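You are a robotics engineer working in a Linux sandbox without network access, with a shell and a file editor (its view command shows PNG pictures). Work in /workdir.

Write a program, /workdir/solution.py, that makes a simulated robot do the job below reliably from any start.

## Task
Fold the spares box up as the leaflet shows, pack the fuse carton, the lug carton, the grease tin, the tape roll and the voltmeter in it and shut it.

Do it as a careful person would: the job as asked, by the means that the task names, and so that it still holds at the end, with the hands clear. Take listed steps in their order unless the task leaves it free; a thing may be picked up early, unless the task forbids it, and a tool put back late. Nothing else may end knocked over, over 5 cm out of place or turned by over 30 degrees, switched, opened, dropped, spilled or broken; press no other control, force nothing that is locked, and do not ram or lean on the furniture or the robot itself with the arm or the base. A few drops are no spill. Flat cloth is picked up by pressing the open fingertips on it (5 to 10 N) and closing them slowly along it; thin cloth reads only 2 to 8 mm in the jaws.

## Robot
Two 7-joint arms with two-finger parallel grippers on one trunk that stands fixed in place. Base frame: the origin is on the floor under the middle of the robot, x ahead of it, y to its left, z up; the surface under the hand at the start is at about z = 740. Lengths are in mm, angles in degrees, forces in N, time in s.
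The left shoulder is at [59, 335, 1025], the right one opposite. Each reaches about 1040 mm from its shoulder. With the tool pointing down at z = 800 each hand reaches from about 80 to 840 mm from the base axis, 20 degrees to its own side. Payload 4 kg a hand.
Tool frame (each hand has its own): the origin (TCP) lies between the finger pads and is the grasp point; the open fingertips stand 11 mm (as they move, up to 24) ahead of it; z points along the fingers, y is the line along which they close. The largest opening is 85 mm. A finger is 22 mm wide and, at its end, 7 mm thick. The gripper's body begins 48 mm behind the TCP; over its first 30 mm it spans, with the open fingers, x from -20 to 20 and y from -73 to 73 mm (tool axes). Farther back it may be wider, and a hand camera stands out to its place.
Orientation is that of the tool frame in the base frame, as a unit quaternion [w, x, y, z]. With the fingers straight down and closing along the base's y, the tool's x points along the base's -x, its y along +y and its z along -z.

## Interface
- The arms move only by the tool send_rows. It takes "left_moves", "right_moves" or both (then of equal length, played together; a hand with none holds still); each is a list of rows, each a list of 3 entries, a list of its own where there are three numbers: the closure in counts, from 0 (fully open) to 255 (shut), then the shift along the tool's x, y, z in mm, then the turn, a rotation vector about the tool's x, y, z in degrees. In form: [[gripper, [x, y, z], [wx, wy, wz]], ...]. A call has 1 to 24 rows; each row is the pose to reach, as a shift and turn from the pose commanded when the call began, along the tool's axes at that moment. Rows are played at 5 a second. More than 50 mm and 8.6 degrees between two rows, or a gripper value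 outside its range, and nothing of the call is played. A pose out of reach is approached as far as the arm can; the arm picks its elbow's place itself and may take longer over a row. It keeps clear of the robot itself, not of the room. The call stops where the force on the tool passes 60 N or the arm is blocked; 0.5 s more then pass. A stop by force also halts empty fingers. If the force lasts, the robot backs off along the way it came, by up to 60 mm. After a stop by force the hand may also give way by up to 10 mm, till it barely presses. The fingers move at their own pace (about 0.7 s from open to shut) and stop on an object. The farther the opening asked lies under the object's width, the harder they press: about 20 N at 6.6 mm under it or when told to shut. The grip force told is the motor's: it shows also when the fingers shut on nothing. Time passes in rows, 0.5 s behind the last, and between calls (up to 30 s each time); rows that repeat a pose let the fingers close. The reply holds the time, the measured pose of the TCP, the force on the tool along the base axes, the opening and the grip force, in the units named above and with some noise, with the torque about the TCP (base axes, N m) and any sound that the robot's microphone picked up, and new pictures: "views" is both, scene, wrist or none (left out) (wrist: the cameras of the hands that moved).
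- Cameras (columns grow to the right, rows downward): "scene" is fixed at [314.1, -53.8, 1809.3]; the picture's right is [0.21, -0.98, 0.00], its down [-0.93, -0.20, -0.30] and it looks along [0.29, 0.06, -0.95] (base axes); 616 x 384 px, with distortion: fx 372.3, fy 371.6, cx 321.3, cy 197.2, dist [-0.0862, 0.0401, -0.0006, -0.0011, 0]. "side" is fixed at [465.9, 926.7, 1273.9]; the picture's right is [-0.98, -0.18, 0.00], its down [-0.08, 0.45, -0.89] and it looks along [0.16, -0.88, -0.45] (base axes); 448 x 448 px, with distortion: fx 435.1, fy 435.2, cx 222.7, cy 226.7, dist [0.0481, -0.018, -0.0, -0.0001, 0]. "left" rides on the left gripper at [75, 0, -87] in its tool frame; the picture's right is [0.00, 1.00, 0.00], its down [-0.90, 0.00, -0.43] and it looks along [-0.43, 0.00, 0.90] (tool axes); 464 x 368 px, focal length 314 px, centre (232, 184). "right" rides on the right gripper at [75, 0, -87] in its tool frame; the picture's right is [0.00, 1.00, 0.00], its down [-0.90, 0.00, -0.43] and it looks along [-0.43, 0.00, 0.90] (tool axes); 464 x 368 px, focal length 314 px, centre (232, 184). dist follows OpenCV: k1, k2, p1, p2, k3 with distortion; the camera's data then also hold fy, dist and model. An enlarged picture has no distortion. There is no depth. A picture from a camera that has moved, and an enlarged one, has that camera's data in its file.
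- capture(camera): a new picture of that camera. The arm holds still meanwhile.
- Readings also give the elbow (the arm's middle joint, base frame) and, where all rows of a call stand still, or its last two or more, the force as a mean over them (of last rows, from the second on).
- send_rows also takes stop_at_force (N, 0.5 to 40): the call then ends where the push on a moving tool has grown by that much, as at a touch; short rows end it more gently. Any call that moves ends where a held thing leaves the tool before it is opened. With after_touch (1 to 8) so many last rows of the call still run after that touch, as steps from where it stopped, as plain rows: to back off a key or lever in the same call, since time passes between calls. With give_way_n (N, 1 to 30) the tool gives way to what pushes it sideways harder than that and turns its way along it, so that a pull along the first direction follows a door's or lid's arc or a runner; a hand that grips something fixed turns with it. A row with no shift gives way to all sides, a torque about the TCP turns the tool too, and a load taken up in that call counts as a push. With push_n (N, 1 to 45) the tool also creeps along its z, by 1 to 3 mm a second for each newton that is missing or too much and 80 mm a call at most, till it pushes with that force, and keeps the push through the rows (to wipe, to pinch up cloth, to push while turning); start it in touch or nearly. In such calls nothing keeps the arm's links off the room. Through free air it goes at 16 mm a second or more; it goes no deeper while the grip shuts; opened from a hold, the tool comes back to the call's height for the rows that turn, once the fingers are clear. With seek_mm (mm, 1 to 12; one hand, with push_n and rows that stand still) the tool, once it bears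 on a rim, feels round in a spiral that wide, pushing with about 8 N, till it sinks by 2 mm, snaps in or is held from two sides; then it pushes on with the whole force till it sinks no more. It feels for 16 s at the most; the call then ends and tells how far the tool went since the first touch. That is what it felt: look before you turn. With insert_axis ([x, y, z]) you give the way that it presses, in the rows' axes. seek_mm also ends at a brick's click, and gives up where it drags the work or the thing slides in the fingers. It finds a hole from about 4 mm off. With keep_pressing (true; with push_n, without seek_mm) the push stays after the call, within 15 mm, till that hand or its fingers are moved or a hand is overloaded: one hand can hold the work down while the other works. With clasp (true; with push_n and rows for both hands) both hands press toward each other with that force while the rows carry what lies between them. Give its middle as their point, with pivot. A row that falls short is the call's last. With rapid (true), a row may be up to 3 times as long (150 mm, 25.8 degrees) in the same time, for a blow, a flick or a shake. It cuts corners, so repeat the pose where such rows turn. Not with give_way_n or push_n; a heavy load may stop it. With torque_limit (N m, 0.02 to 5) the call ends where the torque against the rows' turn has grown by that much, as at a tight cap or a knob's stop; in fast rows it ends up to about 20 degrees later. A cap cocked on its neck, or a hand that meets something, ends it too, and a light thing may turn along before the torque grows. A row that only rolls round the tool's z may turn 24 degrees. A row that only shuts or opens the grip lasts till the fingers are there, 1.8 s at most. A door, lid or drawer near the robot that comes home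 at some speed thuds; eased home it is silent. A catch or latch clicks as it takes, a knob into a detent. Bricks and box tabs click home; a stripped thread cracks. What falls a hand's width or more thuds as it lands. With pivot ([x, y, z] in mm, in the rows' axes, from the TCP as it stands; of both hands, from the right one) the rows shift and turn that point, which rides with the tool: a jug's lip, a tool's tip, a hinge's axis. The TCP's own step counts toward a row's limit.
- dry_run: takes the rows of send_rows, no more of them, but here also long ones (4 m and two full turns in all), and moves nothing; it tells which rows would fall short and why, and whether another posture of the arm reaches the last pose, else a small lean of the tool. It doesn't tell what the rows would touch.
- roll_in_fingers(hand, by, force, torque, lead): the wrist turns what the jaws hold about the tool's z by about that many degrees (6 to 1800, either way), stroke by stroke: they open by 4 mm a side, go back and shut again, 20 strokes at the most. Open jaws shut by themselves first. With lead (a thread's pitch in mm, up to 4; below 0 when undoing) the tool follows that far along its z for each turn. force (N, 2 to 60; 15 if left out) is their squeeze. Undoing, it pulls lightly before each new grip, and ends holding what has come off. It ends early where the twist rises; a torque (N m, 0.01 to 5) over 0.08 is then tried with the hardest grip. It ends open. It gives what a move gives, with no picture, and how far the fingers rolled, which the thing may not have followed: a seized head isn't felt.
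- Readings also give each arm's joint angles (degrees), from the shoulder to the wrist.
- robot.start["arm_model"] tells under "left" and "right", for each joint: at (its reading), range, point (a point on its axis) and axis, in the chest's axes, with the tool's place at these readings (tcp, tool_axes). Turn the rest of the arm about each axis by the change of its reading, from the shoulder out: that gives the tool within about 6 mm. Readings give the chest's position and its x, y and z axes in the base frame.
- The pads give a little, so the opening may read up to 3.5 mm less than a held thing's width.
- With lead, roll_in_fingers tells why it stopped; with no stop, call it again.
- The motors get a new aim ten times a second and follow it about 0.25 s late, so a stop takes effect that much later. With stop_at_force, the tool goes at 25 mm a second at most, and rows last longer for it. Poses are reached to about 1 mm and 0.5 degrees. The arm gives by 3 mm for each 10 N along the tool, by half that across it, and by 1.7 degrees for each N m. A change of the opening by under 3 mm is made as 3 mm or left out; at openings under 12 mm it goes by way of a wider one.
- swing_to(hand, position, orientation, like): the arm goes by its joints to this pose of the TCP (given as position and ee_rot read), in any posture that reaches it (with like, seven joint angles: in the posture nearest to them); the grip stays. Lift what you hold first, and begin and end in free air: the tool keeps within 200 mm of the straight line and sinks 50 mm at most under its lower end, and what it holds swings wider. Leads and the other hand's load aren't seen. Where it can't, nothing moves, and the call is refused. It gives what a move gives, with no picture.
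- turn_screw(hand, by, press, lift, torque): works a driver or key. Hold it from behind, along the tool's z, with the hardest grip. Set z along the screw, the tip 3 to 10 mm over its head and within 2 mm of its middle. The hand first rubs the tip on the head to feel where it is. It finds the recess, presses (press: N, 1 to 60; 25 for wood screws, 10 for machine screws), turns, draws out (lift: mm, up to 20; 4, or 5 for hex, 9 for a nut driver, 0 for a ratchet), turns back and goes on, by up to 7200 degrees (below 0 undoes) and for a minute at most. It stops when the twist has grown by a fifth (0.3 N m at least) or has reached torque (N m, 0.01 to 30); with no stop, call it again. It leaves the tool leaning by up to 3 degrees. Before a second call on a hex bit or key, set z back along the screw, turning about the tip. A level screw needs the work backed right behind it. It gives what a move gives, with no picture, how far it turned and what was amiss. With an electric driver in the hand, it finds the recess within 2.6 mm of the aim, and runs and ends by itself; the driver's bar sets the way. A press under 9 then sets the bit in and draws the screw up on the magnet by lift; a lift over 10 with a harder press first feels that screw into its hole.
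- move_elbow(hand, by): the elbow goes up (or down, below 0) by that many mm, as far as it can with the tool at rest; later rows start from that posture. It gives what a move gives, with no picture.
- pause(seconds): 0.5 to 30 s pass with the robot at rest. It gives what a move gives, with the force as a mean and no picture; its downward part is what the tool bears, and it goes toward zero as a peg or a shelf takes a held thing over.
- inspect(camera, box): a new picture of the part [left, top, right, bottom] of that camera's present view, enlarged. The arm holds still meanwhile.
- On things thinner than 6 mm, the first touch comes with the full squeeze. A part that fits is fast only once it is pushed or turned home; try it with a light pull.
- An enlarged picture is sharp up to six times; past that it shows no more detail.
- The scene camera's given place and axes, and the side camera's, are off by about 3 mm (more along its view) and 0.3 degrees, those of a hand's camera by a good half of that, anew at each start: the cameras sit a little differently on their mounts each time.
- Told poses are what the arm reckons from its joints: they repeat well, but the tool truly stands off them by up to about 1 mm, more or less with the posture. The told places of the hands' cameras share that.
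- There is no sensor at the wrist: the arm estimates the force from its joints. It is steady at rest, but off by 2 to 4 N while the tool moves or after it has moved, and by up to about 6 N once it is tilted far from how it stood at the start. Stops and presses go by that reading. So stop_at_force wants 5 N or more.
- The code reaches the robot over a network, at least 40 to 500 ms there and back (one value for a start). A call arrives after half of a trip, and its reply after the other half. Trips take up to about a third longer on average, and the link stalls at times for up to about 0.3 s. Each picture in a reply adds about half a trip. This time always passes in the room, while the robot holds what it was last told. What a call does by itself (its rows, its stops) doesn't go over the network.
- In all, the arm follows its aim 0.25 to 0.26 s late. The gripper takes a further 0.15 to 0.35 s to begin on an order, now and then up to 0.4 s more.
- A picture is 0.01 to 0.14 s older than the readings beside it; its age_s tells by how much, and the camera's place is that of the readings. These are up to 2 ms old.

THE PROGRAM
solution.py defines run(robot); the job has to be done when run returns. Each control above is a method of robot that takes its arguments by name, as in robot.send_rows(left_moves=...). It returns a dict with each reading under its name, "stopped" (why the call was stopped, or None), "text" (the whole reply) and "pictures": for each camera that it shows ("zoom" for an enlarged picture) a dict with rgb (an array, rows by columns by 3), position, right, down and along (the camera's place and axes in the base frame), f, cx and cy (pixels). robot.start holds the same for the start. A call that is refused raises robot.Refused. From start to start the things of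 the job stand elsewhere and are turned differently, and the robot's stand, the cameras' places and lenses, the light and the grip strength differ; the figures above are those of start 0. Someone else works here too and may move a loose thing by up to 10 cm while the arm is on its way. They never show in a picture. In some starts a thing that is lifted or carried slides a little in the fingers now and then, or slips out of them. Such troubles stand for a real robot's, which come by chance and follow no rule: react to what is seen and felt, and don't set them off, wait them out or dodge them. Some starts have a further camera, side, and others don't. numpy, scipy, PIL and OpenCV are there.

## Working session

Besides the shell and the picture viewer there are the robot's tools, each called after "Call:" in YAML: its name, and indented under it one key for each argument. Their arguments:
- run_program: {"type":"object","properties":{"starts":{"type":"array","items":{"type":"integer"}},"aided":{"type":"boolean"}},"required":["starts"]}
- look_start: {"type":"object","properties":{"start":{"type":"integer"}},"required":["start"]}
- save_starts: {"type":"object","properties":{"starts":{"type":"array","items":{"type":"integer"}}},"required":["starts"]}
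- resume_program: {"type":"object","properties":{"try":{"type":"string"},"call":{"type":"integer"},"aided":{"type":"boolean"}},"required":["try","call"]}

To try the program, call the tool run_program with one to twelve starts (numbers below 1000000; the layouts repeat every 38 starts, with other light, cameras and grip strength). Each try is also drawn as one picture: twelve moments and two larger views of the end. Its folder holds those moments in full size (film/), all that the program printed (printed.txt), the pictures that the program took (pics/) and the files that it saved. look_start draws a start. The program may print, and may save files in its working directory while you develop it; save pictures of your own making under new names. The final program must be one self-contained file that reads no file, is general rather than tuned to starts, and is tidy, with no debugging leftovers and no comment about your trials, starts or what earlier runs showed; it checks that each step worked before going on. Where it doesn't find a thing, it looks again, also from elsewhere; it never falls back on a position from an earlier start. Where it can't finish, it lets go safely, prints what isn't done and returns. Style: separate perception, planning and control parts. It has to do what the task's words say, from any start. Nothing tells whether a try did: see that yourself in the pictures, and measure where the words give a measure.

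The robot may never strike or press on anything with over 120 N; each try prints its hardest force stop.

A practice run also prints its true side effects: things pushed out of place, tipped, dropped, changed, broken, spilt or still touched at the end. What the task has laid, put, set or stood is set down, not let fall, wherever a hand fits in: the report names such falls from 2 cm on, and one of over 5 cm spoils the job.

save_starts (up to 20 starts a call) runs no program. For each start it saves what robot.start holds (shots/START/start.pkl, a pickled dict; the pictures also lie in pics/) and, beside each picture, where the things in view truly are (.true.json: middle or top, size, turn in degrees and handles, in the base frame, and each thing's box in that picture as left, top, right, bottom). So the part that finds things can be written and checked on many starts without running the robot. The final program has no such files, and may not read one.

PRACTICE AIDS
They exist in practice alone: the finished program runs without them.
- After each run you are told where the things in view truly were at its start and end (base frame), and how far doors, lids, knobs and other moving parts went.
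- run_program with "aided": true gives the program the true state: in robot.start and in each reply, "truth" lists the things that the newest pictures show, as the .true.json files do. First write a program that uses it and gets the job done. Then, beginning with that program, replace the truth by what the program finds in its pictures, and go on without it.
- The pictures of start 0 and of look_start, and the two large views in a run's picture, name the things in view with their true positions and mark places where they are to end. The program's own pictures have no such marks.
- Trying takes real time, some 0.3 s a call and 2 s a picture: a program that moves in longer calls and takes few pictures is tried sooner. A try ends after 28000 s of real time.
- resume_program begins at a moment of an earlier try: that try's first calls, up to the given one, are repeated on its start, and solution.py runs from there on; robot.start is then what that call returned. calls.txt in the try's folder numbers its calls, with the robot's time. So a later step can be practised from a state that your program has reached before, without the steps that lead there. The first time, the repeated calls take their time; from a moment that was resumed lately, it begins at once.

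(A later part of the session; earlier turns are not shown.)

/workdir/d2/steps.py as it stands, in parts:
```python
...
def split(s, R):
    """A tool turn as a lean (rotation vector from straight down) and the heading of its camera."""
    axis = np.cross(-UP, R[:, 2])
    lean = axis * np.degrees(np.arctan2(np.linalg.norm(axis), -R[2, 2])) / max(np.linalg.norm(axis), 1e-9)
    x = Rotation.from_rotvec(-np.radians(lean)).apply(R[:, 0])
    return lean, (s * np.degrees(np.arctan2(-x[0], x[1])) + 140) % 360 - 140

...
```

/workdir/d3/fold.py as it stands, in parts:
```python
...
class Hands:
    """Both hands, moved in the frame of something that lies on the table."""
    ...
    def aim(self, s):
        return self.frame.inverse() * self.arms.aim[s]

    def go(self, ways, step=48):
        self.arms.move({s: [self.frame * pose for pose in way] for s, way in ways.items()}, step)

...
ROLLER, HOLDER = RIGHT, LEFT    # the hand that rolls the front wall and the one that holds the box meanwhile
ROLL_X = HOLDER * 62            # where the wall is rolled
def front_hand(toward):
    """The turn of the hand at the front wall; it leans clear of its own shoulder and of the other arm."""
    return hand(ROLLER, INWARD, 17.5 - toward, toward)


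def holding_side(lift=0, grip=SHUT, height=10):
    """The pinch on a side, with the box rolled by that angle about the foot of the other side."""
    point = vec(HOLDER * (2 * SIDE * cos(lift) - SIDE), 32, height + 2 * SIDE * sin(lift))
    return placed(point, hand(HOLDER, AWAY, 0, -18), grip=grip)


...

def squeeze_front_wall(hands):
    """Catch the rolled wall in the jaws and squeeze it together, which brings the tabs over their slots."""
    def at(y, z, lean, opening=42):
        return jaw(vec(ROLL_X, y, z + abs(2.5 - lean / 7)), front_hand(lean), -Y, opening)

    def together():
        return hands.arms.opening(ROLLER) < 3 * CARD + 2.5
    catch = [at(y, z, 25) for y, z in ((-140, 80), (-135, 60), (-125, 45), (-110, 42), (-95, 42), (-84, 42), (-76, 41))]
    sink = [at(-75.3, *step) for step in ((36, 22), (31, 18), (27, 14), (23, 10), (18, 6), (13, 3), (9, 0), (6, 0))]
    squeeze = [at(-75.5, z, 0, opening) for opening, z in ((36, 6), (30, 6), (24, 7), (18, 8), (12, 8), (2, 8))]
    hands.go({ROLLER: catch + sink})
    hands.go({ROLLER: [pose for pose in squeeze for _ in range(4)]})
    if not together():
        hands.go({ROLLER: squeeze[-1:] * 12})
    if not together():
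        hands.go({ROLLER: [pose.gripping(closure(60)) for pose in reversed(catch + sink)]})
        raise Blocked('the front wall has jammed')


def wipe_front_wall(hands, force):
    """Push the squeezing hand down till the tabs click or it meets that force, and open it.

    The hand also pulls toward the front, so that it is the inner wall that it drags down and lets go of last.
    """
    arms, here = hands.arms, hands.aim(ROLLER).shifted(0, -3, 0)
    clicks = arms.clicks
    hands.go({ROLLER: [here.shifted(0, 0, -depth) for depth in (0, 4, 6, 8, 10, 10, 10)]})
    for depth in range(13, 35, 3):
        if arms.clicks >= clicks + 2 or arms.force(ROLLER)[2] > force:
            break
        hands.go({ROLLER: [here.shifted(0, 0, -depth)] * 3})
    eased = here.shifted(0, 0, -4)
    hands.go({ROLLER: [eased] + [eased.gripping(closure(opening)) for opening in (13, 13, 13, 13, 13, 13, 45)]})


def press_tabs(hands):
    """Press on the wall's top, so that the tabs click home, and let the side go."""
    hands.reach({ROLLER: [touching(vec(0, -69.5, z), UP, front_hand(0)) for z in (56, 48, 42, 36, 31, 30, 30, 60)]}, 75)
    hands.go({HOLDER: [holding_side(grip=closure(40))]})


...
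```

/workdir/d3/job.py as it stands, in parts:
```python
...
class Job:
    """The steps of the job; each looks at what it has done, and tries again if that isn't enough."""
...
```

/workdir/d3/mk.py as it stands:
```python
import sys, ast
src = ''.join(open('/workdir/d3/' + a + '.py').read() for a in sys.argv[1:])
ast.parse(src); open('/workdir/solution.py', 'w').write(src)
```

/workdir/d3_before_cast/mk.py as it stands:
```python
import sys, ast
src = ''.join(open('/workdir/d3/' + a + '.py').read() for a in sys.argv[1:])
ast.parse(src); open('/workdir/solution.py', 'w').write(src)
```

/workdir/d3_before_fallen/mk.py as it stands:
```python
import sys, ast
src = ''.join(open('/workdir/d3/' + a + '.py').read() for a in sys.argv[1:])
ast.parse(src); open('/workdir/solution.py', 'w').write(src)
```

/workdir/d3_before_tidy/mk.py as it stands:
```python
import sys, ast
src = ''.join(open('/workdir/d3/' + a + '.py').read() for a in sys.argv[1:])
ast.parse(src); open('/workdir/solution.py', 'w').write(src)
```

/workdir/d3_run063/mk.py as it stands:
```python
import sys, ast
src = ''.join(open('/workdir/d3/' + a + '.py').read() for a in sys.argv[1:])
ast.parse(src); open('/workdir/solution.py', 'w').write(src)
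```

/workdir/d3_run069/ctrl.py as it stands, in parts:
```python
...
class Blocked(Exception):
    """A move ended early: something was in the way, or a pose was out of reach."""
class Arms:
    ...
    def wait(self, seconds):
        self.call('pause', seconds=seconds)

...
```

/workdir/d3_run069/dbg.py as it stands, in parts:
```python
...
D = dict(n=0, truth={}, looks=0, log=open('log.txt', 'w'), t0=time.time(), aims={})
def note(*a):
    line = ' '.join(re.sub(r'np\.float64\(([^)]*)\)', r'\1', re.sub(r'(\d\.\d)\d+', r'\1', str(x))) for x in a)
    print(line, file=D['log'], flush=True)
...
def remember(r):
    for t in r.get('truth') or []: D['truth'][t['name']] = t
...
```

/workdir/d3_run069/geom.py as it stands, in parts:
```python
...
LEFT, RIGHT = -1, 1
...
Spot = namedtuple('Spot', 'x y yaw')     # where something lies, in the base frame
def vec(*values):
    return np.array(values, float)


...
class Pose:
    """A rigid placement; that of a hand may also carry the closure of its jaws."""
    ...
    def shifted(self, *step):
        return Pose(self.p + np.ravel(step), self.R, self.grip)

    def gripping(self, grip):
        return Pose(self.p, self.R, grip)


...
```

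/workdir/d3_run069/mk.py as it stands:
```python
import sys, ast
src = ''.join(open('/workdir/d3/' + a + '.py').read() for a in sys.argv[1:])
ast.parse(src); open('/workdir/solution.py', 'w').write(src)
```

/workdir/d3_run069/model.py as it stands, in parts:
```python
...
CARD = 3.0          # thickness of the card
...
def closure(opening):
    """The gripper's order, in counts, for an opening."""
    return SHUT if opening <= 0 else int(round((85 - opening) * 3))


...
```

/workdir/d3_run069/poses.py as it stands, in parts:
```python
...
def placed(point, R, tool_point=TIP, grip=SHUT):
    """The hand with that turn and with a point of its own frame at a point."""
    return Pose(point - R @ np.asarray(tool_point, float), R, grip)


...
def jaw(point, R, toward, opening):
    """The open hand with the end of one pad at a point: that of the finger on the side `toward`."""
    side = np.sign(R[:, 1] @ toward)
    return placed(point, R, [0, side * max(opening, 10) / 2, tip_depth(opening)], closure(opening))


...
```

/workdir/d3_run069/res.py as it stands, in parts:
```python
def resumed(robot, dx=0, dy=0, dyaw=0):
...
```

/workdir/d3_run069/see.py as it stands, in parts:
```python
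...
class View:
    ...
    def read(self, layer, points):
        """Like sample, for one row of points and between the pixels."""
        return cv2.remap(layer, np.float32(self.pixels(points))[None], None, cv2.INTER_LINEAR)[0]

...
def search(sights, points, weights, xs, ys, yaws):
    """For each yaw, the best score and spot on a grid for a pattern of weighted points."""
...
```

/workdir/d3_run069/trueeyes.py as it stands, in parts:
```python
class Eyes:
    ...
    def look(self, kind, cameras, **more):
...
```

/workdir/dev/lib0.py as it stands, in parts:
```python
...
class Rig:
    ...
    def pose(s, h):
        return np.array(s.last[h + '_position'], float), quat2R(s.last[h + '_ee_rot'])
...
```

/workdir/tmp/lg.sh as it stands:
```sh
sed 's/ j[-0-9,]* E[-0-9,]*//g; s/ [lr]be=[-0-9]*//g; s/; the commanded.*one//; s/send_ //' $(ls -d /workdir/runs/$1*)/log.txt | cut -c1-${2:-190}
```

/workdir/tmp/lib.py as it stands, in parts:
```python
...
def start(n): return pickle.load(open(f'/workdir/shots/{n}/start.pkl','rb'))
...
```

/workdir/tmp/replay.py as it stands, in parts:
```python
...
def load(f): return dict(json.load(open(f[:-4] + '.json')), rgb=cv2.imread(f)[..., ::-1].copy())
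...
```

Call:
resume_program:
  try: "077_start165"
  call: 101
  aided: true

```text
start 165: the program ran to its end; ended at 242 s after 5 calls; force stops 0; side effects: spares front is still touched; spares roll is still touched; spares inner is still touched; spares left side is still touched; picture: runs/079_start165/film.png
truly, at the start (base frame, mm): spares box middle [589.0, -6.0, 741.0], turned -145.0 degrees; fuse carton middle [425.0, 455.0, 749.0], turned -85.0 degrees; spares box inside top [590.0, -7.0, 743.0], turned -145.0 degrees; lug carton middle [538.0, 328.0, 750.0], turned -56.0 degrees; grease tin middle [426.0, 209.0, 749.0], turned -67.0 degrees; tape roll middle [328.0, 86.0, 749.0], turned 4.0 degrees; voltmeter middle [366.0, -142.0, 750.0], turned 131.0 degrees; spares box right side middle [487.0, -76.0, 741.0], turned to 0.0 degrees (shut 90.0, open 0.0); leaflet middle [785.0, 381.0, 873.0], turned -95.0 degrees; spares box right back ear middle [542.0, -155.0, 741.0], turned to 0.0 degrees (shut 90.0, open 0.0); spares box right front ear middle [431.0, 6.0, 741.0], turned to -0.0 degrees (shut 90.0, open 0.0); spares box front wall middle [534.0, 74.0, 741.0], turned to -0.0 degrees (shut 90.0, open 0.0); spares box back wall middle [644.0, -85.0, 741.0], turned to -0.0 degrees (shut 90.0, open 0.0); spares box right lid wing middle [604.0, -228.0, 741.0], turned to 0.0 degrees (shut 90.0, open 0.0); spares box wall top middle [519.0, 95.0, 741.0], turned to -0.0 degrees (shut 90.0, open 0.0); spares box inner wall middle [505.0, 116.0, 741.0], turned to 0.0 degrees (shut 90.0, open 0.0)
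truly, at the end (base frame, mm): spares box middle [502.0, -82.0, 741.0], turned -90.0 degrees; fuse carton middle [425.0, 455.0, 749.0], turned -85.0 degrees; spares box inside top [503.0, -82.0, 743.0], turned -90.0 degrees; lug carton middle [538.0, 328.0, 750.0], turned -56.0 degrees; grease tin middle [426.0, 209.0, 749.0], turned -67.0 degrees; tape roll middle [328.0, 86.0, 749.0], turned 4.0 degrees; voltmeter middle [327.0, -269.0, 750.0], turned 131.0 degrees; spares box left front ear middle [430.0, -10.0, 764.0], turned to 89.3 degrees (shut 90.0, open 0.0); spares box left side middle [501.0, 19.0, 764.0], turned to 89.9 degrees (shut 90.0, open 0.0); spares box left back ear middle [573.0, -5.0, 764.0], turned to 88.2 degrees (shut 90.0, open 0.0); spares box inner wall middle [451.0, -82.0, 784.0], turned to 42.1 degrees (shut 90.0, open 0.0); spares box front wall middle [426.0, -83.0, 764.0], turned to 84.8 degrees (shut 90.0, open 0.0); spares box wall top middle [427.0, -83.0, 788.0], turned to 66.9 degrees (shut 90.0, open 0.0); spares box back wall middle [598.0, -81.0, 742.0], turned to 0.2 degrees (shut 90.0, open 0.0); spares box right front ear middle [431.0, -157.0, 766.0], turned to 88.9 degrees (shut 90.0, open 0.0); spares box left lid wing middle [692.0, 33.0, 742.0], turned to 1.3 degrees (shut 90.0, open 0.0)
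truly, parts that move: spares box right side turns from 90 (shut) to 0 (open) degrees: 0 at the start, 0 to 0 on the way, 0 at the end; spares box right back ear turns from 90 (shut) to 0 (open) degrees: 0 at the start, 0 to 0 on the way, 0 at the end; spares box right front ear turns from 90 (shut) to 0 (open) degrees: -0 at the start, -0 to 93.4 on the way, 88.9 at the end; spares box front wall turns from 90 (shut) to 0 (open) degrees: -0 at the start, -0 to 89.5 on the way, 84.8 at the end; spares box back wall turns from 90 (shut) to 0 (open) degrees: -0 at the start, -0 to 0.2 on the way, 0.2 at the end; spares box right lid wing turns from 90 (shut) to 0 (open) degrees: 0 at the start, 0 to 0 on the way, 0 at the end; spares box wall top turns from 90 (shut) to 0 (open) degrees: -0 at the start, -0 to 74.1 on the way, 66.9 at the end; spares box inner wall turns from 90 (shut) to 0 (open) degrees: 0 at the start, 0 to 42.1 on the way, 42.1 at the end
```

```bash
cd /workdir; sh tmp/lg.sh 079 150 | sed 's/L([-0-9,]*) F([-0-9,]*) op3 //; s/ [lr]fe=[0-9]*//g; s/ [lr]s=[0-9]*//g'
```

```text
#4 239s R(-65,-55,50) F(1,-2,1) op43 wt=54 iw=24 fw=90 B501,-82,741/-90/0 
#5 242s R(-63,-53,7) F(0,-0,-1) op52 iw=33 fw=85 wt=74 B502,-82,741/-90/0 
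```

```bash
cd /workdir; cat > d3/r2.py <<'E'

def run(robot):
    job = resumed(robot); arms = job.arms; e = job.eyes
    e.box = Spot(499.25, -80.5, 270.2)
    hands = Hands(arms, job.hands.frame * Pose([0, 4, 0], np.eye(3)))
    def at(y, z, lean, opening=42):
        return jaw(vec(ROLL_X, y, z + abs(2.5 - lean / 7)), front_hand(lean), -Y, opening)
    arms.aim[LEFT] = job.hands.frame * holding_side(height=-4)
    arms.aim[RIGHT] = job.hands.frame * placed(vec(ROLL_X, -110, 95), front_hand(20))
    catch = [at(y, z, 25) for y, z in ((-140, 80), (-135, 60), (-125, 45), (-110, 42), (-95, 42), (-84, 42), (-76, 41))]
    sink = [at(-75.3, *step) for step in ((36, 22), (31, 18), (27, 14, 38), (23, 10, 38), (18, 6, 34), (15, 3, 34), (12, 0, 30), (9, 0, 30), (7, 0, 30))]
    hands.go({RIGHT: catch[:7]})
    hands.go({RIGHT: [p for p in sink for _ in range(2)]})
    for opening, z in ((24, 7), (18, 8), (12, 8), (2, 8)): hands.go({RIGHT: [at(-75.5, z, 0, opening)] * 4})
    wipe_front_wall(hands, 10)
    press_tabs(job.hands)
E
python d3/mk.py geom model see poses plan ctrl fold job dbg dbg2 res r2
```

```text
(no output)
```

Call:
resume_program:
  try: "077_start165"
  call: 101
  aided: true

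```text
start 165: the program ran to its end; ended at 263 s after 14 calls; force stops 0; side effects: none; picture: runs/080_start165/film.png
truly, at the start (base frame, mm): spares box middle [589.0, -6.0, 741.0], turned -145.0 degrees; fuse carton middle [425.0, 455.0, 749.0], turned -85.0 degrees; spares box inside top [590.0, -7.0, 743.0], turned -145.0 degrees; lug carton middle [538.0, 328.0, 750.0], turned -56.0 degrees; grease tin middle [426.0, 209.0, 749.0], turned -67.0 degrees; tape roll middle [328.0, 86.0, 749.0], turned 4.0 degrees; voltmeter middle [366.0, -142.0, 750.0], turned 131.0 degrees; spares box right side middle [487.0, -76.0, 741.0], turned to 0.0 degrees (shut 90.0, open 0.0); leaflet middle [785.0, 381.0, 873.0], turned -95.0 degrees; spares box right back ear middle [542.0, -155.0, 741.0], turned to 0.0 degrees (shut 90.0, open 0.0); spares box right front ear middle [431.0, 6.0, 741.0], turned to -0.0 degrees (shut 90.0, open 0.0); spares box front wall middle [534.0, 74.0, 741.0], turned to -0.0 degrees (shut 90.0, open 0.0); spares box back wall middle [644.0, -85.0, 741.0], turned to -0.0 degrees (shut 90.0, open 0.0); spares box right lid wing middle [604.0, -228.0, 741.0], turned to 0.0 degrees (shut 90.0, open 0.0); spares box wall top middle [519.0, 95.0, 741.0], turned to -0.0 degrees (shut 90.0, open 0.0); spares box inner wall middle [505.0, 116.0, 741.0], turned to 0.0 degrees (shut 90.0, open 0.0)
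truly, at the end (base frame, mm): spares box middle [501.0, -83.0, 741.0], turned -90.0 degrees; fuse carton middle [425.0, 455.0, 749.0], turned -85.0 degrees; spares box inside top [503.0, -83.0, 743.0], turned -90.0 degrees; lug carton middle [538.0, 328.0, 750.0], turned -56.0 degrees; grease tin middle [426.0, 209.0, 749.0], turned -67.0 degrees; tape roll middle [328.0, 86.0, 749.0], turned 4.0 degrees; voltmeter middle [327.0, -269.0, 750.0], turned 131.0 degrees; spares box left side middle [501.0, 18.0, 764.0], turned to 89.8 degrees (shut 90.0, open 0.0); spares box wall top middle [430.0, -84.0, 787.0], turned to 88.5 degrees (shut 90.0, open 0.0); spares box left back ear middle [572.0, -7.0, 764.0], turned to 88.2 degrees (shut 90.0, open 0.0); spares box inner wall middle [434.0, -84.0, 765.0], turned to 90.6 degrees (shut 90.0, open 0.0); spares box front wall middle [427.0, -84.0, 764.0], turned to 89.3 degrees (shut 90.0, open 0.0); spares box left front ear middle [430.0, -11.0, 764.0], turned to 89.6 degrees (shut 90.0, open 0.0); spares box right front ear middle [431.0, -157.0, 764.0], turned to 89.6 degrees (shut 90.0, open 0.0); spares box back wall middle [598.0, -83.0, 742.0], turned to 0.0 degrees (shut 90.0, open 0.0); spares box right side middle [502.0, -185.0, 764.0], turned to 89.1 degrees (shut 90.0, open 0.0)
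truly, parts that move: spares box right side turns from 90 (shut) to 0 (open) degrees: 0 at the start, 0 to 89.1 on the way, 89.1 at the end; spares box right back ear turns from 90 (shut) to 0 (open) degrees: 0 at the start, 0 to 0 on the way, 0 at the end; spares box right front ear turns from 90 (shut) to 0 (open) degrees: -0 at the start, -0 to 94.1 on the way, 89.6 at the end; spares box front wall turns from 90 (shut) to 0 (open) degrees: -0 at the start, -0 to 90.5 on the way, 89.3 at the end; spares box back wall turns from 90 (shut) to 0 (open) degrees: -0 at the start, -0 to 0.2 on the way, 0 at the end; spares box right lid wing turns from 90 (shut) to 0 (open) degrees: 0 at the start, 0 to 0 on the way, 0 at the end; spares box wall top turns from 90 (shut) to 0 (open) degrees: -0 at the start, -0 to 97.9 on the way, 88.5 at the end; spares box inner wall turns from 90 (shut) to 0 (open) degrees: 0 at the start, 0 to 109.7 on the way, 90.6 at the end
#5 242s send_ L(-102,32,10) F(2,2,1) op3 j-30,18,79,-40 E431,223,1193 R(-63,-59,22) F(-1,-0,-1) op35 j-40,50,29,10 E358,-290,1319 lfe=90 ls=90 lbe=88 wt=94 iw=38 fw=90 rfe=90 B502,-82,742/-90/0 stopped in row 10 (right hand): the held thing left the tool; the commanded pose is now the measured one
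```

```bash
cd /workdir; sh tmp/lg.sh 080 170 | sed 's/L([-0-9,]*) F([-0-9,]*) op3 //; s/ [lr]fe=[0-9]*//g; s/ [lr]s=[0-9]*//g'
```

```text
#4 239s R(-65,-55,50) F(1,-3,1) op43 wt=54 iw=24 fw=90 B501,-82,741/-90/0 
#5 242s R(-63,-59,22) F(-1,-0,-1) op35 wt=94 iw=38 fw=90 B502,-82,742/-90/0 stopped in row 10 (right hand): the held thing 
#6 244s R(-64,-62,13) F(0,-7,9) op28 iw=53 wt=98 fw=90 B502,-82,741/-90/0 
#7 247s R(-64,-64,12) F(-1,-3,3) op25 iw=62 wt=95 fw=89 B502,-82,741/-90/0 
#8 248s R(-64,-66,12) F(-1,-4,2) op22 iw=76 fw=89 wt=87 B502,-82,741/-90/0 
#9 250s R(-64,-69,13) F(-2,-3,3) op14 iw=101 fw=89 wt=72 B502,-82,741/-90/0 
#10 252s R(-65,-71,13) F(-1,-5,7) op9 iw=110 fw=90 wt=70 B502,-83,741/-90/0 
> wipe_front_wall 10
#11 254s R(-65,-71,13) F(3,-4,24) op9 iw=108 fw=90 wt=72 B502,-83,741/-90/0 
#12 258s R(-64,-72,6) F(0,0,-1) op45 fw=90 iw=102 wt=77 B502,-83,741/-90/0 
> press_tabs
#13 262s R(-13,-72,63) F(-1,0,-2) wt=88 iw=90 fw=89 B502,-83,741/-90/0  heard: click, click
#14 263s L(-104,30,9) F(1,2,0) op40 R(-13,-71,63) F(-1,0,-2) wt=88 iw=91 fw=89 B501,-83,741/-90/0 
```

```bash
cd /workdir; python - <<'E'
import pickle,glob,re
L=open('/workdir/runs/077_start174/log.txt').read().split('\n')
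n=[l for l in L if 'look_at_box' in l and int(re.search(r'#(\d+)',l).group(1))>77][0]; print(n[:40])
d=pickle.load(open('/workdir/runs/077_start174/look%02d.pkl'%int(re.match(r'look(\d+)',n).group(1)),'rb')); b=[round(float(v),2) for v in d['prior']['box']]; print(b)
open('/workdir/d3/r2.py','w').write(f'''
def run(robot):
    job = resumed(robot); arms = job.arms; e = job.eyes
    e.box = Spot(*{b})
    hands = Hands(arms, job.hands.frame * Pose([0, 4, 0], np.eye(3)))
    def at(y, z, lean, opening=42):
        return jaw(vec(ROLL_X, y, z + abs(2.5 - lean / 7)), front_hand(lean), -Y, opening)
    arms.aim[LEFT] = job.hands.frame * holding_side(height=-4)
    here = at(-75.5, 8, 0, 2); arms.aim[RIGHT] = hands.frame * here
    arms.wait(0.5)
    for z in (3, 6, 9, 4, 0): hands.go({{RIGHT: [here.shifted(0, 0, z)] * 2}})
    wipe_front_wall(hands, 10)
    press_tabs(job.hands)
''')
E
python d3/mk.py geom model see poses plan ctrl fold job dbg dbg2 res r2
```

```text
look11 #85 202s/435 look_at_box B(484,-1
[479.5, -159.5, 269.9]
```

Call:
resume_program:
  try: "077_start174"
  call: 77
  aided: true

```text
start 174: the program ran to its end; ended at 205 s after 13 calls; force stops 0; side effects: none; picture: runs/081_start174/film.png
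truly, at the start (base frame, mm): spares box middle [427.0, -103.0, 741.0], turned -88.0 degrees; fuse carton middle [301.0, 156.0, 749.0], turned 49.0 degrees; spares box inside top [429.0, -103.0, 743.0], turned -88.0 degrees; lug carton middle [526.0, 138.0, 750.0], turned 157.0 degrees; grease tin middle [423.0, 106.0, 749.0], turned 167.0 degrees; tape roll middle [319.0, -334.0, 749.0], turned 117.0 degrees; voltmeter middle [438.0, -432.0, 750.0], turned 118.0 degrees; spares box right side middle [432.0, -227.0, 741.0], turned to 0.0 degrees (shut 90.0, open 0.0); spares box right back ear middle [528.0, -222.0, 741.0], turned to 0.0 degrees (shut 90.0, open 0.0); spares box right front ear middle [333.0, -231.0, 741.0], turned to -0.0 degrees (shut 90.0, open 0.0); spares box left side middle [422.0, 21.0, 741.0], turned to 0.0 degrees (shut 90.0, open 0.0); spares box right lid wing middle [623.0, -209.0, 741.0], turned to 0.0 degrees (shut 90.0, open 0.0); spares box left back ear middle [518.0, 25.0, 741.0], turned to 0.0 degrees (shut 90.0, open 0.0); spares box back wall middle [524.0, -99.0, 741.0], turned to -0.0 degrees (shut 90.0, open 0.0); spares box left front ear middle [323.0, 17.0, 741.0], turned to -0.0 degrees (shut 90.0, open 0.0); spares box front wall middle [330.0, -107.0, 741.0], turned to -0.0 degrees (shut 90.0, open 0.0)
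truly, at the end (base frame, mm): spares box middle [483.0, -163.0, 741.0], turned -90.0 degrees; fuse carton middle [301.0, 156.0, 749.0], turned 49.0 degrees; spares box inside top [484.0, -163.0, 743.0], turned -90.0 degrees; lug carton middle [526.0, 138.0, 750.0], turned 157.0 degrees; grease tin middle [423.0, 106.0, 749.0], turned 167.0 degrees; tape roll middle [319.0, -334.0, 749.0], turned 117.0 degrees; voltmeter middle [438.0, -432.0, 750.0], turned 118.0 degrees; spares box left side middle [482.0, -61.0, 764.0], turned to 89.3 degrees (shut 90.0, open 0.0); spares box wall top middle [411.0, -163.0, 787.0], turned to 87.8 degrees (shut 90.0, open 0.0); spares box left back ear middle [554.0, -86.0, 764.0], turned to 87.4 degrees (shut 90.0, open 0.0); spares box inner wall middle [415.0, -163.0, 765.0], turned to 91.3 degrees (shut 90.0, open 0.0); spares box front wall middle [408.0, -163.0, 764.0], turned to 89.3 degrees (shut 90.0, open 0.0); spares box left front ear middle [411.0, -90.0, 764.0], turned to 89.6 degrees (shut 90.0, open 0.0); spares box right front ear middle [412.0, -236.0, 764.0], turned to 89.6 degrees (shut 90.0, open 0.0); spares box back wall middle [579.0, -162.0, 742.0], turned to 0.0 degrees (shut 90.0, open 0.0); spares box right side middle [483.0, -264.0, 764.0], turned to 89.1 degrees (shut 90.0, open 0.0)
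truly, parts that move: spares box right side turns from 90 (shut) to 0 (open) degrees: 0 at the start, -0.1 to 146.9 on the way, 89.1 at the end; spares box right back ear turns from 90 (shut) to 0 (open) degrees: 0 at the start, -28.6 to 152.5 on the way, 88 at the end; spares box right front ear turns from 90 (shut) to 0 (open) degrees: -0 at the start, -28.6 to 152.1 on the way, 89.6 at the end; spares box left side turns from 90 (shut) to 0 (open) degrees: 0 at the start, 0 to 146.7 on the way, 89.3 at the end; spares box right lid wing turns from 90 (shut) to 0 (open) degrees: 0 at the start, 0 to 1.5 on the way, 1.4 at the end; spares box left back ear turns from 90 (shut) to 0 (open) degrees: 0 at the start, -27.9 to 152.9 on the way, 87.4 at the end; spares box back wall turns from 90 (shut) to 0 (open) degrees: -0 at the start, -0 to 6 on the way, 0 at the end; spares box left front ear turns from 90 (shut) to 0 (open) degrees: -0 at the start, -27.9 to 153.2 on the way, 89.6 at the end
```

```bash
cd /workdir; sh tmp/lg.sh 081 170 | sed 's/L([-0-9,]*) F([-0-9,]*) op3 //; s/ [lr]fe=[0-9]*//g; s/ [lr]s=[0-9]*//g'
```

```text
#4 189s pause R(-65,-67,12) F(-1,1,3) op17 iw=92 fw=89 wt=77 B483,-162,741/-90/0 
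#5 191s R(-64,-71,13) F(-0,-4,-3) op10 iw=109 fw=90 wt=71 B483,-162,742/-90/0 
#6 192s R(-64,-71,14) F(1,-4,-7) op10 iw=109 fw=90 wt=71 B483,-162,743/-90/1 
#7 193s R(-64,-70,17) F(1,-4,-9) op10 iw=109 fw=90 wt=71 bw=2 B483,-162,745/-90/2 
#8 194s R(-64,-71,14) F(1,-5,-5) op10 iw=108 fw=90 wt=72 B483,-162,743/-90/1 
#9 195s R(-64,-71,12) F(2,-6,2) op10 iw=108 fw=90 wt=72 B483,-162,741/-90/0 
> wipe_front_wall 10
#10 197s R(-65,-71,9) F(5,-6,18) op9 iw=103 fw=90 wt=77 B483,-162,741/-90/0 
#11 200s R(-64,-73,7) F(0,-2,1) op45 fw=90 iw=101 wt=78 B483,-162,741/-90/0 
> press_tabs
#12 204s R(-13,-73,64) F(-1,-1,-0) wt=88 iw=91 fw=89 B483,-162,741/-90/0  heard: click, click
#13 205s L(-105,29,9) F(-1,2,-0) op40 R(-14,-73,64) F(-1,-1,0) wt=88 iw=91 fw=89 B483,-163,741/-90/0 
```

```bash
cd /workdir; python - <<'E'
p='d3/fold.py'; s=open(p).read()
a=s.index('def squeeze_front_wall'); b=s.index('def wipe_front_wall')
s=s[:a]+'''def squeeze_front_wall(hands):
    """Catch the rolled wall in the jaws and squeeze it together, which brings the tabs over their slots.

    The jaws close while they sink, so that the inner fingertip stays on the wall's face and off its edge.
    """
    def at(y, z, lean, opening=42):
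        return jaw(vec(ROLL_X, y, z + abs(2.5 - lean / 7)), front_hand(lean), -Y, opening)

    def together():
        return hands.arms.opening(ROLLER) < 3 * CARD + 2.5
    catch = [at(y, z, 25) for y, z in ((-140, 80), (-135, 60), (-125, 45), (-110, 42), (-95, 42), (-84, 42), (-76, 41))]
    sink = [at(-75.3, *step) for step in ((36, 22), (31, 18), (27, 14, 38), (23, 10, 38), (18, 6, 34), (15, 3, 34),
                                          (12, 0, 30), (9, 0, 30), (7, 0, 30))]
    squeeze = [at(-75.5, z, 0, opening) for opening, z in ((24, 7), (18, 8), (12, 8), (2, 8))]
    for way, rows in ((catch, 1), (sink, 2), (squeeze, 4)):
        hands.go({ROLLER: [pose for pose in way for _ in range(rows)]})
    if not together():      # the tabs stick on the base: lift them a little
        hands.go({ROLLER: [squeeze[-1].shifted(0, 0, z) for z in (2, 4, 6, 6, 6, 6, 3, 0, 0, 0)]})
    if not together():
        hands.go({ROLLER: [pose.gripping(closure(60)) for pose in reversed(catch + sink)]})
        raise Blocked('the front wall has jammed')


'''+s[b:]
open(p,'w').write(s)
E
awk 'length>120' d3/fold.py d3/job.py
cat > d3/r4.py <<'E'

_sq = squeeze_front_wall
def squeeze_front_wall(hands):
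    if D.get('once'): return _sq(hands)
    D['once'] = True
    def at(y, z, lean, opening=42):
        return jaw(vec(ROLL_X, y, z + abs(2.5 - lean / 7)), front_hand(lean), -Y, opening)
    note('offset', D['dy'])
    catch = [at(y, z, 25, D['dy']) for y, z in ((-140, 80), (-135, 60), (-125, 45), (-110, 42), (-95, 42), (-84, 42), (-76, 41))]
    sink = [at(-75.3, *step, D['dy']) for step in ((36, 22), (31, 18), (27, 14), (23, 10), (18, 6), (13, 3), (9, 0), (6, 0))]
    squeeze = [at(-75.5, z, 0, opening) for opening, z in ((36, 6), (30, 6), (24, 7), (18, 8), (12, 8), (2, 8))]
    hands.go({ROLLER: catch + sink})
    hands.go({ROLLER: [pose for pose in squeeze for _ in range(4)]})
    hands.go({ROLLER: [pose.gripping(closure(60)) for pose in reversed(catch + sink)]})
    raise Blocked('the front wall has jammed')

def run(robot):
    D['dy'] = (50, 54, 52, 57)[int(abs(robot.start['left_position'][0]) * 10) % 4]
    job = Job(robot); remember(robot.start)
    try:
        for step in (job.begin, job.place_blank, job.fold_sides, job.fold_ears, job.lock_front_wall): step()
        print('locked', D['dy'])
    except Unfinished as e:
        print(e, D['dy'])
E
python d3/mk.py geom model see poses plan ctrl fold job dbg dbg2 r4
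```

```text
(no output)
```

Call:
run_program:
  starts: [174,52,153,162,165]
  aided: true

```text
start 174: the program ran to its end; ended at 238 s after 100 calls; force stops 0; side effects: none; picture: runs/082_start174/film.png
truly, at the start (base frame, mm): spares box middle [427.0, -103.0, 741.0], turned -88.0 degrees; fuse carton middle [301.0, 156.0, 749.0], turned 49.0 degrees; spares box inside top [429.0, -103.0, 743.0], turned -88.0 degrees; lug carton middle [526.0, 138.0, 750.0], turned 157.0 degrees; grease tin middle [423.0, 106.0, 749.0], turned 167.0 degrees; tape roll middle [319.0, -334.0, 749.0], turned 117.0 degrees; voltmeter middle [438.0, -432.0, 750.0], turned 118.0 degrees; spares box right side middle [432.0, -227.0, 741.0], turned to 0.0 degrees (shut 90.0, open 0.0); spares box right back ear middle [528.0, -222.0, 741.0], turned to 0.0 degrees (shut 90.0, open 0.0); spares box right front ear middle [333.0, -231.0, 741.0], turned to -0.0 degrees (shut 90.0, open 0.0); spares box left side middle [422.0, 21.0, 741.0], turned to 0.0 degrees (shut 90.0, open 0.0); spares box right lid wing middle [623.0, -209.0, 741.0], turned to 0.0 degrees (shut 90.0, open 0.0); spares box left back ear middle [518.0, 25.0, 741.0], turned to 0.0 degrees (shut 90.0, open 0.0); spares box back wall middle [524.0, -99.0, 741.0], turned to -0.0 degrees (shut 90.0, open 0.0); spares box left front ear middle [323.0, 17.0, 741.0], turned to -0.0 degrees (shut 90.0, open 0.0); spares box front wall middle [330.0, -107.0, 741.0], turned to -0.0 degrees (shut 90.0, open 0.0)
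truly, at the end (base frame, mm): spares box middle [482.0, -167.0, 741.0], turned -90.0 degrees; fuse carton middle [301.0, 156.0, 749.0], turned 49.0 degrees; spares box inside top [484.0, -167.0, 743.0], turned -90.0 degrees; lug carton middle [526.0, 138.0, 750.0], turned 157.0 degrees; grease tin middle [423.0, 106.0, 749.0], turned 167.0 degrees; tape roll middle [319.0, -334.0, 749.0], turned 117.0 degrees; voltmeter middle [438.0, -432.0, 750.0], turned 118.0 degrees; spares box right back ear middle [553.0, -244.0, 764.0], turned to 87.5 degrees (shut 90.0, open 0.0); spares box left back ear middle [554.0, -91.0, 764.0], turned to 88.0 degrees (shut 90.0, open 0.0); spares box right side middle [481.0, -269.0, 764.0], turned to 89.3 degrees (shut 90.0, open 0.0); spares box left side middle [483.0, -65.0, 764.0], turned to 90.0 degrees (shut 90.0, open 0.0); spares box right front ear middle [411.0, -239.0, 764.0], turned to 89.6 degrees (shut 90.0, open 0.0); spares box left front ear middle [412.0, -93.0, 764.0], turned to 89.6 degrees (shut 90.0, open 0.0); spares box wall top middle [411.0, -166.0, 786.0], turned to 90.9 degrees (shut 90.0, open 0.0); spares box back wall middle [579.0, -168.0, 742.0], turned to 0.0 degrees (shut 90.0, open 0.0); spares box right lid wing middle [672.0, -282.0, 742.0], turned to 1.3 degrees (shut 90.0, open 0.0)
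truly, parts that move: spares box right side turns from 90 (shut) to 0 (open) degrees: 0 at the start, -0.1 to 147.4 on the way, 89.3 at the end; spares box right back ear turns from 90 (shut) to 0 (open) degrees: 0 at the start, -30.5 to 152.5 on the way, 87.5 at the end; spares box right front ear turns from 90 (shut) to 0 (open) degrees: -0 at the start, -30.5 to 151.4 on the way, 89.6 at the end; spares box left side turns from 90 (shut) to 0 (open) degrees: 0 at the start, -0.1 to 146.6 on the way, 90 at the end; spares box right lid wing turns from 90 (shut) to 0 (open) degrees: 0 at the start, 0 to 1.5 on the way, 1.3 at the end; spares box left back ear turns from 90 (shut) to 0 (open) degrees: 0 at the start, -27.9 to 152.6 on the way, 88 at the end; spares box back wall turns from 90 (shut) to 0 (open) degrees: -0 at the start, -0.1 to 6 on the way, 0 at the end; spares box left front ear turns from 90 (shut) to 0 (open) degrees: -0 at the start, -27.9 to 154.3 on the way, 89.6 at the end
#90 213s send_ L(-102,31,9) F(1,3,0) op3 j-35,22,85,-46 E425,168,1157 R(-63,-58,28) F(-1,-2,2) op38 j-36,62,24,-1 E321,-314,1355 lfe=89 ls=90 lbe=88 wt=83 iw=39 fw=87 rfe=89 B483,-165,741/-90/0 stopped in row 8 (right hand): the held thing left the tool; the commanded pose is now the measured one
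locked 50

start 52: the program ran to its end; ended at 250 s after 98 calls; force stops 0; side effects: none; picture: runs/082_start52/film.png
truly, at the start (base frame, mm): spares box middle [578.0, -54.0, 741.0], turned -122.0 degrees; fuse carton middle [526.0, 195.0, 749.0], turned 166.0 degrees; spares box inside top [579.0, -54.0, 743.0], turned -122.0 degrees; lug carton middle [487.0, 292.0, 750.0], turned 45.0 degrees; grease tin middle [708.0, 192.0, 749.0], turned -16.0 degrees; tape roll middle [584.0, -288.0, 749.0], turned -77.0 degrees; voltmeter middle [658.0, -382.0, 750.0], turned -11.0 degrees; spares box left front ear middle [558.0, 104.0, 741.0], turned to -0.0 degrees (shut 90.0, open 0.0); spares box inner wall middle [452.0, 24.0, 741.0], turned to 0.0 degrees (shut 90.0, open 0.0); spares box wall top middle [473.0, 11.0, 741.0], turned to -0.0 degrees (shut 90.0, open 0.0); spares box front wall middle [496.0, -3.0, 741.0], turned to -0.0 degrees (shut 90.0, open 0.0); spares box left side middle [643.0, 52.0, 741.0], turned to 0.0 degrees (shut 90.0, open 0.0); spares box right side middle [513.0, -159.0, 741.0], turned to 0.0 degrees (shut 90.0, open 0.0); spares box left back ear middle [725.0, 1.0, 741.0], turned to 0.0 degrees (shut 90.0, open 0.0); spares box right back ear middle [595.0, -209.0, 741.0], turned to 0.0 degrees (shut 90.0, open 0.0); spares box right front ear middle [428.0, -107.0, 741.0], turned to -0.0 degrees (shut 90.0, open 0.0)
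truly, at the end (base frame, mm): spares box middle [494.0, -63.0, 741.0], turned -91.0 degrees; fuse carton middle [526.0, 195.0, 749.0], turned 166.0 degrees; spares box inside top [495.0, -63.0, 743.0], turned -91.0 degrees; lug carton middle [487.0, 292.0, 750.0], turned 45.0 degrees; grease tin middle [708.0, 192.0, 749.0], turned -16.0 degrees; tape roll middle [584.0, -288.0, 749.0], turned -77.0 degrees; voltmeter middle [658.0, -382.0, 750.0], turned -11.0 degrees; spares box right back ear middle [564.0, -141.0, 764.0], turned to 88.2 degrees (shut 90.0, open 0.0); spares box left back ear middle [567.0, 12.0, 764.0], turned to 87.6 degrees (shut 90.0, open 0.0); spares box left side middle [495.0, 38.0, 764.0], turned to 89.8 degrees (shut 90.0, open 0.0); spares box right side middle [492.0, -165.0, 764.0], turned to 89.4 degrees (shut 90.0, open 0.0); spares box left front ear middle [424.0, 11.0, 764.0], turned to 89.6 degrees (shut 90.0, open 0.0); spares box right front ear middle [421.0, -135.0, 764.0], turned to 89.6 degrees (shut 90.0, open 0.0); spares box wall top middle [423.0, -62.0, 786.0], turned to 91.3 degrees (shut 90.0, open 0.0); spares box back wall middle [590.0, -65.0, 742.0], turned to 0.0 degrees (shut 90.0, open 0.0); spares box right lid wing middle [683.0, -181.0, 742.0], turned to 1.3 degrees (shut 90.0, open 0.0)
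truly, parts that move: spares box left front ear turns from 90 (shut) to 0 (open) degrees: -0 at the start, -27.9 to 151.8 on the way, 89.6 at the end; spares box inner wall turns from 90 (shut) to 0 (open) degrees: 0 at the start, 0 to 107.1 on the way, 87.8 at the end; spares box wall top turns from 90 (shut) to 0 (open) degrees: -0 at the start, -0 to 92.8 on the way, 91.3 at the end; spares box front wall turns from 90 (shut) to 0 (open) degrees: -0 at the start, -0 to 90.8 on the way, 89.3 at the end; spares box left side turns from 90 (shut) to 0 (open) degrees: 0 at the start, -0.2 to 146.7 on the way, 89.8 at the end; spares box right side turns from 90 (shut) to 0 (open) degrees: 0 at the start, -0.1 to 146.7 on the way, 89.4 at the end; spares box left back ear turns from 90 (shut) to 0 (open) degrees: 0 at the start, -27.9 to 152.2 on the way, 87.6 at the end; spares box right back ear turns from 90 (shut) to 0 (open) degrees: 0 at the start, -27.9 to 153 on the way, 88.2 at the end
locked 50

start 153: the program ran to its end; ended at 252 s after 103 calls; force stops 0; side effects: none; picture: runs/082_start153/film.png
truly, at the start (base frame, mm): spares box middle [597.0, -42.0, 741.0], turned -76.0 degrees; fuse carton middle [528.0, 201.0, 749.0], turned -132.0 degrees; spares box inside top [598.0, -41.0, 743.0], turned -76.0 degrees; lug carton middle [637.0, 292.0, 750.0], turned 78.0 degrees; grease tin middle [713.0, 220.0, 749.0], turned 22.0 degrees; tape roll middle [481.0, -308.0, 749.0], turned -82.0 degrees; voltmeter middle [756.0, -270.0, 750.0], turned -36.0 degrees; spares box left side middle [566.0, 78.0, 741.0], turned to 0.0 degrees (shut 90.0, open 0.0); spares box left front ear middle [470.0, 54.0, 741.0], turned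 to -0.0 degrees (shut 90.0, open 0.0); spares box right front ear middle [531.0, -186.0, 741.0], turned to -0.0 degrees (shut 90.0, open 0.0); spares box left back ear middle [659.0, 102.0, 741.0], turned to 0.0 degrees (shut 90.0, open 0.0); spares box right side middle [627.0, -162.0, 741.0], turned to 0.0 degrees (shut 90.0, open 0.0); spares box wall top middle [478.0, -72.0, 741.0], turned to -0.0 degrees (shut 90.0, open 0.0); spares box inner wall middle [453.0, -78.0, 741.0], turned to 0.0 degrees (shut 90.0, open 0.0); spares box front wall middle [503.0, -66.0, 741.0], turned to -0.0 degrees (shut 90.0, open 0.0); spares box left lid wing middle [754.0, 116.0, 741.0], turned to 0.0 degrees (shut 90.0, open 0.0)
truly, at the end (base frame, mm): spares box middle [507.0, -61.0, 741.0], turned -90.0 degrees; fuse carton middle [528.0, 201.0, 749.0], turned -132.0 degrees; spares box inside top [508.0, -61.0, 743.0], turned -90.0 degrees; lug carton middle [637.0, 292.0, 750.0], turned 78.0 degrees; grease tin middle [713.0, 220.0, 749.0], turned 22.0 degrees; tape roll middle [481.0, -308.0, 749.0], turned -82.0 degrees; voltmeter middle [756.0, -270.0, 750.0], turned -36.0 degrees; spares box right back ear middle [579.0, -137.0, 764.0], turned to 87.3 degrees (shut 90.0, open 0.0); spares box left back ear middle [578.0, 16.0, 764.0], turned to 87.7 degrees (shut 90.0, open 0.0); spares box left side middle [507.0, 41.0, 764.0], turned to 90.1 degrees (shut 90.0, open 0.0); spares box right side middle [507.0, -162.0, 764.0], turned to 89.2 degrees (shut 90.0, open 0.0); spares box left front ear middle [436.0, 12.0, 764.0], turned to 89.6 degrees (shut 90.0, open 0.0); spares box right front ear middle [436.0, -134.0, 764.0], turned to 89.6 degrees (shut 90.0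, open 0.0); spares box wall top middle [436.0, -61.0, 787.0], turned to 89.2 degrees (shut 90.0, open 0.0); spares box back wall middle [604.0, -60.0, 742.0], turned to 0.1 degrees (shut 90.0, open 0.0); spares box right lid wing middle [698.0, -174.0, 742.0], turned to 1.3 degrees (shut 90.0, open 0.0)
truly, parts that move: spares box left side turns from 90 (shut) to 0 (open) degrees: 0 at the start, -0.1 to 146.6 on the way, 90.1 at the end; spares box left front ear turns from 90 (shut) to 0 (open) degrees: -0 at the start, -27.9 to 152 on the way, 89.6 at the end; spares box right front ear turns from 90 (shut) to 0 (open) degrees: -0 at the start, -32.9 to 152.5 on the way, 89.6 at the end; spares box left back ear turns from 90 (shut) to 0 (open) degrees: 0 at the start, -27.9 to 152.8 on the way, 87.7 at the end; spares box right side turns from 90 (shut) to 0 (open) degrees: 0 at the start, -0.2 to 148 on the way, 89.2 at the end; spares box wall top turns from 90 (shut) to 0 (open) degrees: -0 at the start, -0 to 97.3 on the way, 89.2 at the end; spares box inner wall turns from 90 (shut) to 0 (open) degrees: 0 at the start, 0 to 108.9 on the way, 89.9 at the end; spares box front wall turns from 90 (shut) to 0 (open) degrees: -0 at the start, -0 to 90.8 on the way, 89.3 at the end
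locked 57

start 162: the program ran to its end; ended at 264 s after 104 calls; force stops 0; side effects: none; picture: runs/082_start162/film.png
truly, at the start (base frame, mm): spares box middle [538.0, -73.0, 741.0], turned -66.0 degrees; fuse carton middle [509.0, 311.0, 749.0], turned 97.0 degrees; spares box inside top [540.0, -72.0, 743.0], turned -66.0 degrees; lug carton middle [628.0, 259.0, 750.0], turned 105.0 degrees; grease tin middle [714.0, 200.0, 749.0], turned 71.0 degrees; tape roll middle [672.0, -416.0, 749.0], turned -26.0 degrees; voltmeter middle [708.0, -296.0, 750.0], turned -156.0 degrees; spares box right front ear middle [499.0, -226.0, 741.0], turned to -0.0 degrees (shut 90.0, open 0.0); spares box left back ear middle [575.0, 80.0, 741.0], turned to 0.0 degrees (shut 90.0, open 0.0); spares box right side middle [589.0, -186.0, 741.0], turned to 0.0 degrees (shut 90.0, open 0.0); spares box wall top middle [426.0, -123.0, 741.0], turned to -0.0 degrees (shut 90.0, open 0.0); spares box inner wall middle [403.0, -133.0, 741.0], turned to -0.0 degrees (shut 90.0, open 0.0); spares box front wall middle [450.0, -112.0, 741.0], turned to -0.0 degrees (shut 90.0, open 0.0); spares box left side middle [487.0, 41.0, 741.0], turned to 0.0 degrees (shut 90.0, open 0.0); spares box left lid wing middle [665.0, 110.0, 741.0], turned to 0.0 degrees (shut 90.0, open 0.0); spares box left front ear middle [397.0, 0.0, 741.0], turned to -0.0 degrees (shut 90.0, open 0.0)
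truly, at the end (base frame, mm): spares box middle [500.0, -64.0, 741.0], turned -90.0 degrees; fuse carton middle [509.0, 311.0, 749.0], turned 97.0 degrees; spares box inside top [502.0, -64.0, 743.0], turned -90.0 degrees; lug carton middle [628.0, 259.0, 750.0], turned 105.0 degrees; grease tin middle [714.0, 200.0, 749.0], turned 71.0 degrees; tape roll middle [672.0, -416.0, 749.0], turned -26.0 degrees; voltmeter middle [708.0, -296.0, 750.0], turned -156.0 degrees; spares box right back ear middle [571.0, -141.0, 764.0], turned to 89.3 degrees (shut 90.0, open 0.0); spares box left back ear middle [572.0, 12.0, 764.0], turned to 87.8 degrees (shut 90.0, open 0.0); spares box right side middle [501.0, -166.0, 764.0], turned to 88.9 degrees (shut 90.0, open 0.0); spares box left side middle [500.0, 37.0, 764.0], turned to 90.2 degrees (shut 90.0, open 0.0); spares box right front ear middle [429.0, -138.0, 765.0], turned to 89.6 degrees (shut 90.0, open 0.0); spares box left front ear middle [429.0, 8.0, 764.0], turned to 89.6 degrees (shut 90.0, open 0.0); spares box wall top middle [429.0, -64.0, 787.0], turned to 83.8 degrees (shut 90.0, open 0.0); spares box back wall middle [597.0, -64.0, 742.0], turned to 0.1 degrees (shut 90.0, open 0.0); spares box right lid wing middle [692.0, -178.0, 742.0], turned to 1.3 degrees (shut 90.0, open 0.0)
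truly, parts that move: spares box right front ear turns from 90 (shut) to 0 (open) degrees: -0 at the start, -30.5 to 150.6 on the way, 89.6 at the end; spares box left back ear turns from 90 (shut) to 0 (open) degrees: 0 at the start, -31.2 to 152.8 on the way, 87.8 at the end; spares box right side turns from 90 (shut) to 0 (open) degrees: 0 at the start, -0.2 to 147.4 on the way, 88.9 at the end; spares box wall top turns from 90 (shut) to 0 (open) degrees: -0 at the start, -0 to 95.4 on the way, 83.8 at the end; spares box inner wall turns from 90 (shut) to 0 (open) degrees: -0 at the start, -0 to 112.4 on the way, 95.2 at the end; spares box front wall turns from 90 (shut) to 0 (open) degrees: -0 at the start, -0 to 90.8 on the way, 89.4 at the end; spares box left side turns from 90 (shut) to 0 (open) degrees: 0 at the start, -0.1 to 147.5 on the way, 90.2 at the end; spares box left lid wing turns from 90 (shut) to 0 (open) degrees: 0 at the start, 0 to 1.4 on the way, 1.2 at the end
locked 52

start 165: the program ran to its end; ended at 308 s after 131 calls; force stops 0; side effects: none; picture: runs/082_start165/film.png
truly, at the start (base frame, mm): spares box middle [589.0, -6.0, 741.0], turned -145.0 degrees; fuse carton middle [425.0, 455.0, 749.0], turned -85.0 degrees; spares box inside top [590.0, -7.0, 743.0], turned -145.0 degrees; lug carton middle [538.0, 328.0, 750.0], turned -56.0 degrees; grease tin middle [426.0, 209.0, 749.0], turned -67.0 degrees; tape roll middle [328.0, 86.0, 749.0], turned 4.0 degrees; voltmeter middle [366.0, -142.0, 750.0], turned 131.0 degrees; spares box right side middle [487.0, -76.0, 741.0], turned to 0.0 degrees (shut 90.0, open 0.0); leaflet middle [785.0, 381.0, 873.0], turned -95.0 degrees; spares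 box right back ear middle [542.0, -155.0, 741.0], turned to 0.0 degrees (shut 90.0, open 0.0); spares box right front ear middle [431.0, 6.0, 741.0], turned to -0.0 degrees (shut 90.0, open 0.0); spares box front wall middle [534.0, 74.0, 741.0], turned to -0.0 degrees (shut 90.0, open 0.0); spares box back wall middle [644.0, -85.0, 741.0], turned to -0.0 degrees (shut 90.0, open 0.0); spares box right lid wing middle [604.0, -228.0, 741.0], turned to 0.0 degrees (shut 90.0, open 0.0); spares box wall top middle [519.0, 95.0, 741.0], turned to -0.0 degrees (shut 90.0, open 0.0); spares box inner wall middle [505.0, 116.0, 741.0], turned to 0.0 degrees (shut 90.0, open 0.0)
truly, at the end (base frame, mm): spares box middle [500.0, -88.0, 741.0], turned -90.0 degrees; fuse carton middle [425.0, 455.0, 749.0], turned -85.0 degrees; spares box inside top [502.0, -88.0, 743.0], turned -90.0 degrees; lug carton middle [538.0, 328.0, 750.0], turned -56.0 degrees; grease tin middle [426.0, 209.0, 749.0], turned -67.0 degrees; tape roll middle [328.0, 86.0, 749.0], turned 4.0 degrees; voltmeter middle [327.0, -270.0, 750.0], turned 131.0 degrees; spares box right back ear middle [573.0, -164.0, 764.0], turned to 87.2 degrees (shut 90.0, open 0.0); spares box left back ear middle [572.0, -12.0, 764.0], turned to 87.7 degrees (shut 90.0, open 0.0); spares box left side middle [500.0, 13.0, 764.0], turned to 89.9 degrees (shut 90.0, open 0.0); spares box right side middle [501.0, -190.0, 764.0], turned to 89.0 degrees (shut 90.0, open 0.0); spares box left front ear middle [429.0, -16.0, 764.0], turned to 89.6 degrees (shut 90.0, open 0.0); spares box right front ear middle [430.0, -162.0, 765.0], turned to 89.6 degrees (shut 90.0, open 0.0); spares box wall top middle [429.0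, -89.0, 787.0], turned to 85.3 degrees (shut 90.0, open 0.0); spares box back wall middle [597.0, -88.0, 742.0], turned to 0.1 degrees (shut 90.0, open 0.0); spares box right lid wing middle [692.0, -201.0, 742.0], turned to 1.3 degrees (shut 90.0, open 0.0)
truly, parts that move: spares box right side turns from 90 (shut) to 0 (open) degrees: 0 at the start, -0.2 to 146.9 on the way, 89 at the end; spares box right back ear turns from 90 (shut) to 0 (open) degrees: 0 at the start, -28.5 to 152 on the way, 87.2 at the end; spares box right front ear turns from 90 (shut) to 0 (open) degrees: -0 at the start, -28.6 to 153.4 on the way, 89.6 at the end; spares box front wall turns from 90 (shut) to 0 (open) degrees: -0 at the start, -0 to 90.8 on the way, 89.4 at the end; spares box back wall turns from 90 (shut) to 0 (open) degrees: -0 at the start, -0.2 to 6 on the way, 0.1 at the end; spares box right lid wing turns from 90 (shut) to 0 (open) degrees: 0 at the start, 0 to 1.5 on the way, 1.3 at the end; spares box wall top turns from 90 (shut) to 0 (open) degrees: -0 at the start, -0 to 89.9 on the way, 85.3 at the end; spares box inner wall turns from 90 (shut) to 0 (open) degrees: 0 at the start, 0 to 116.5 on the way, 93.8 at the end
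locked 50
```

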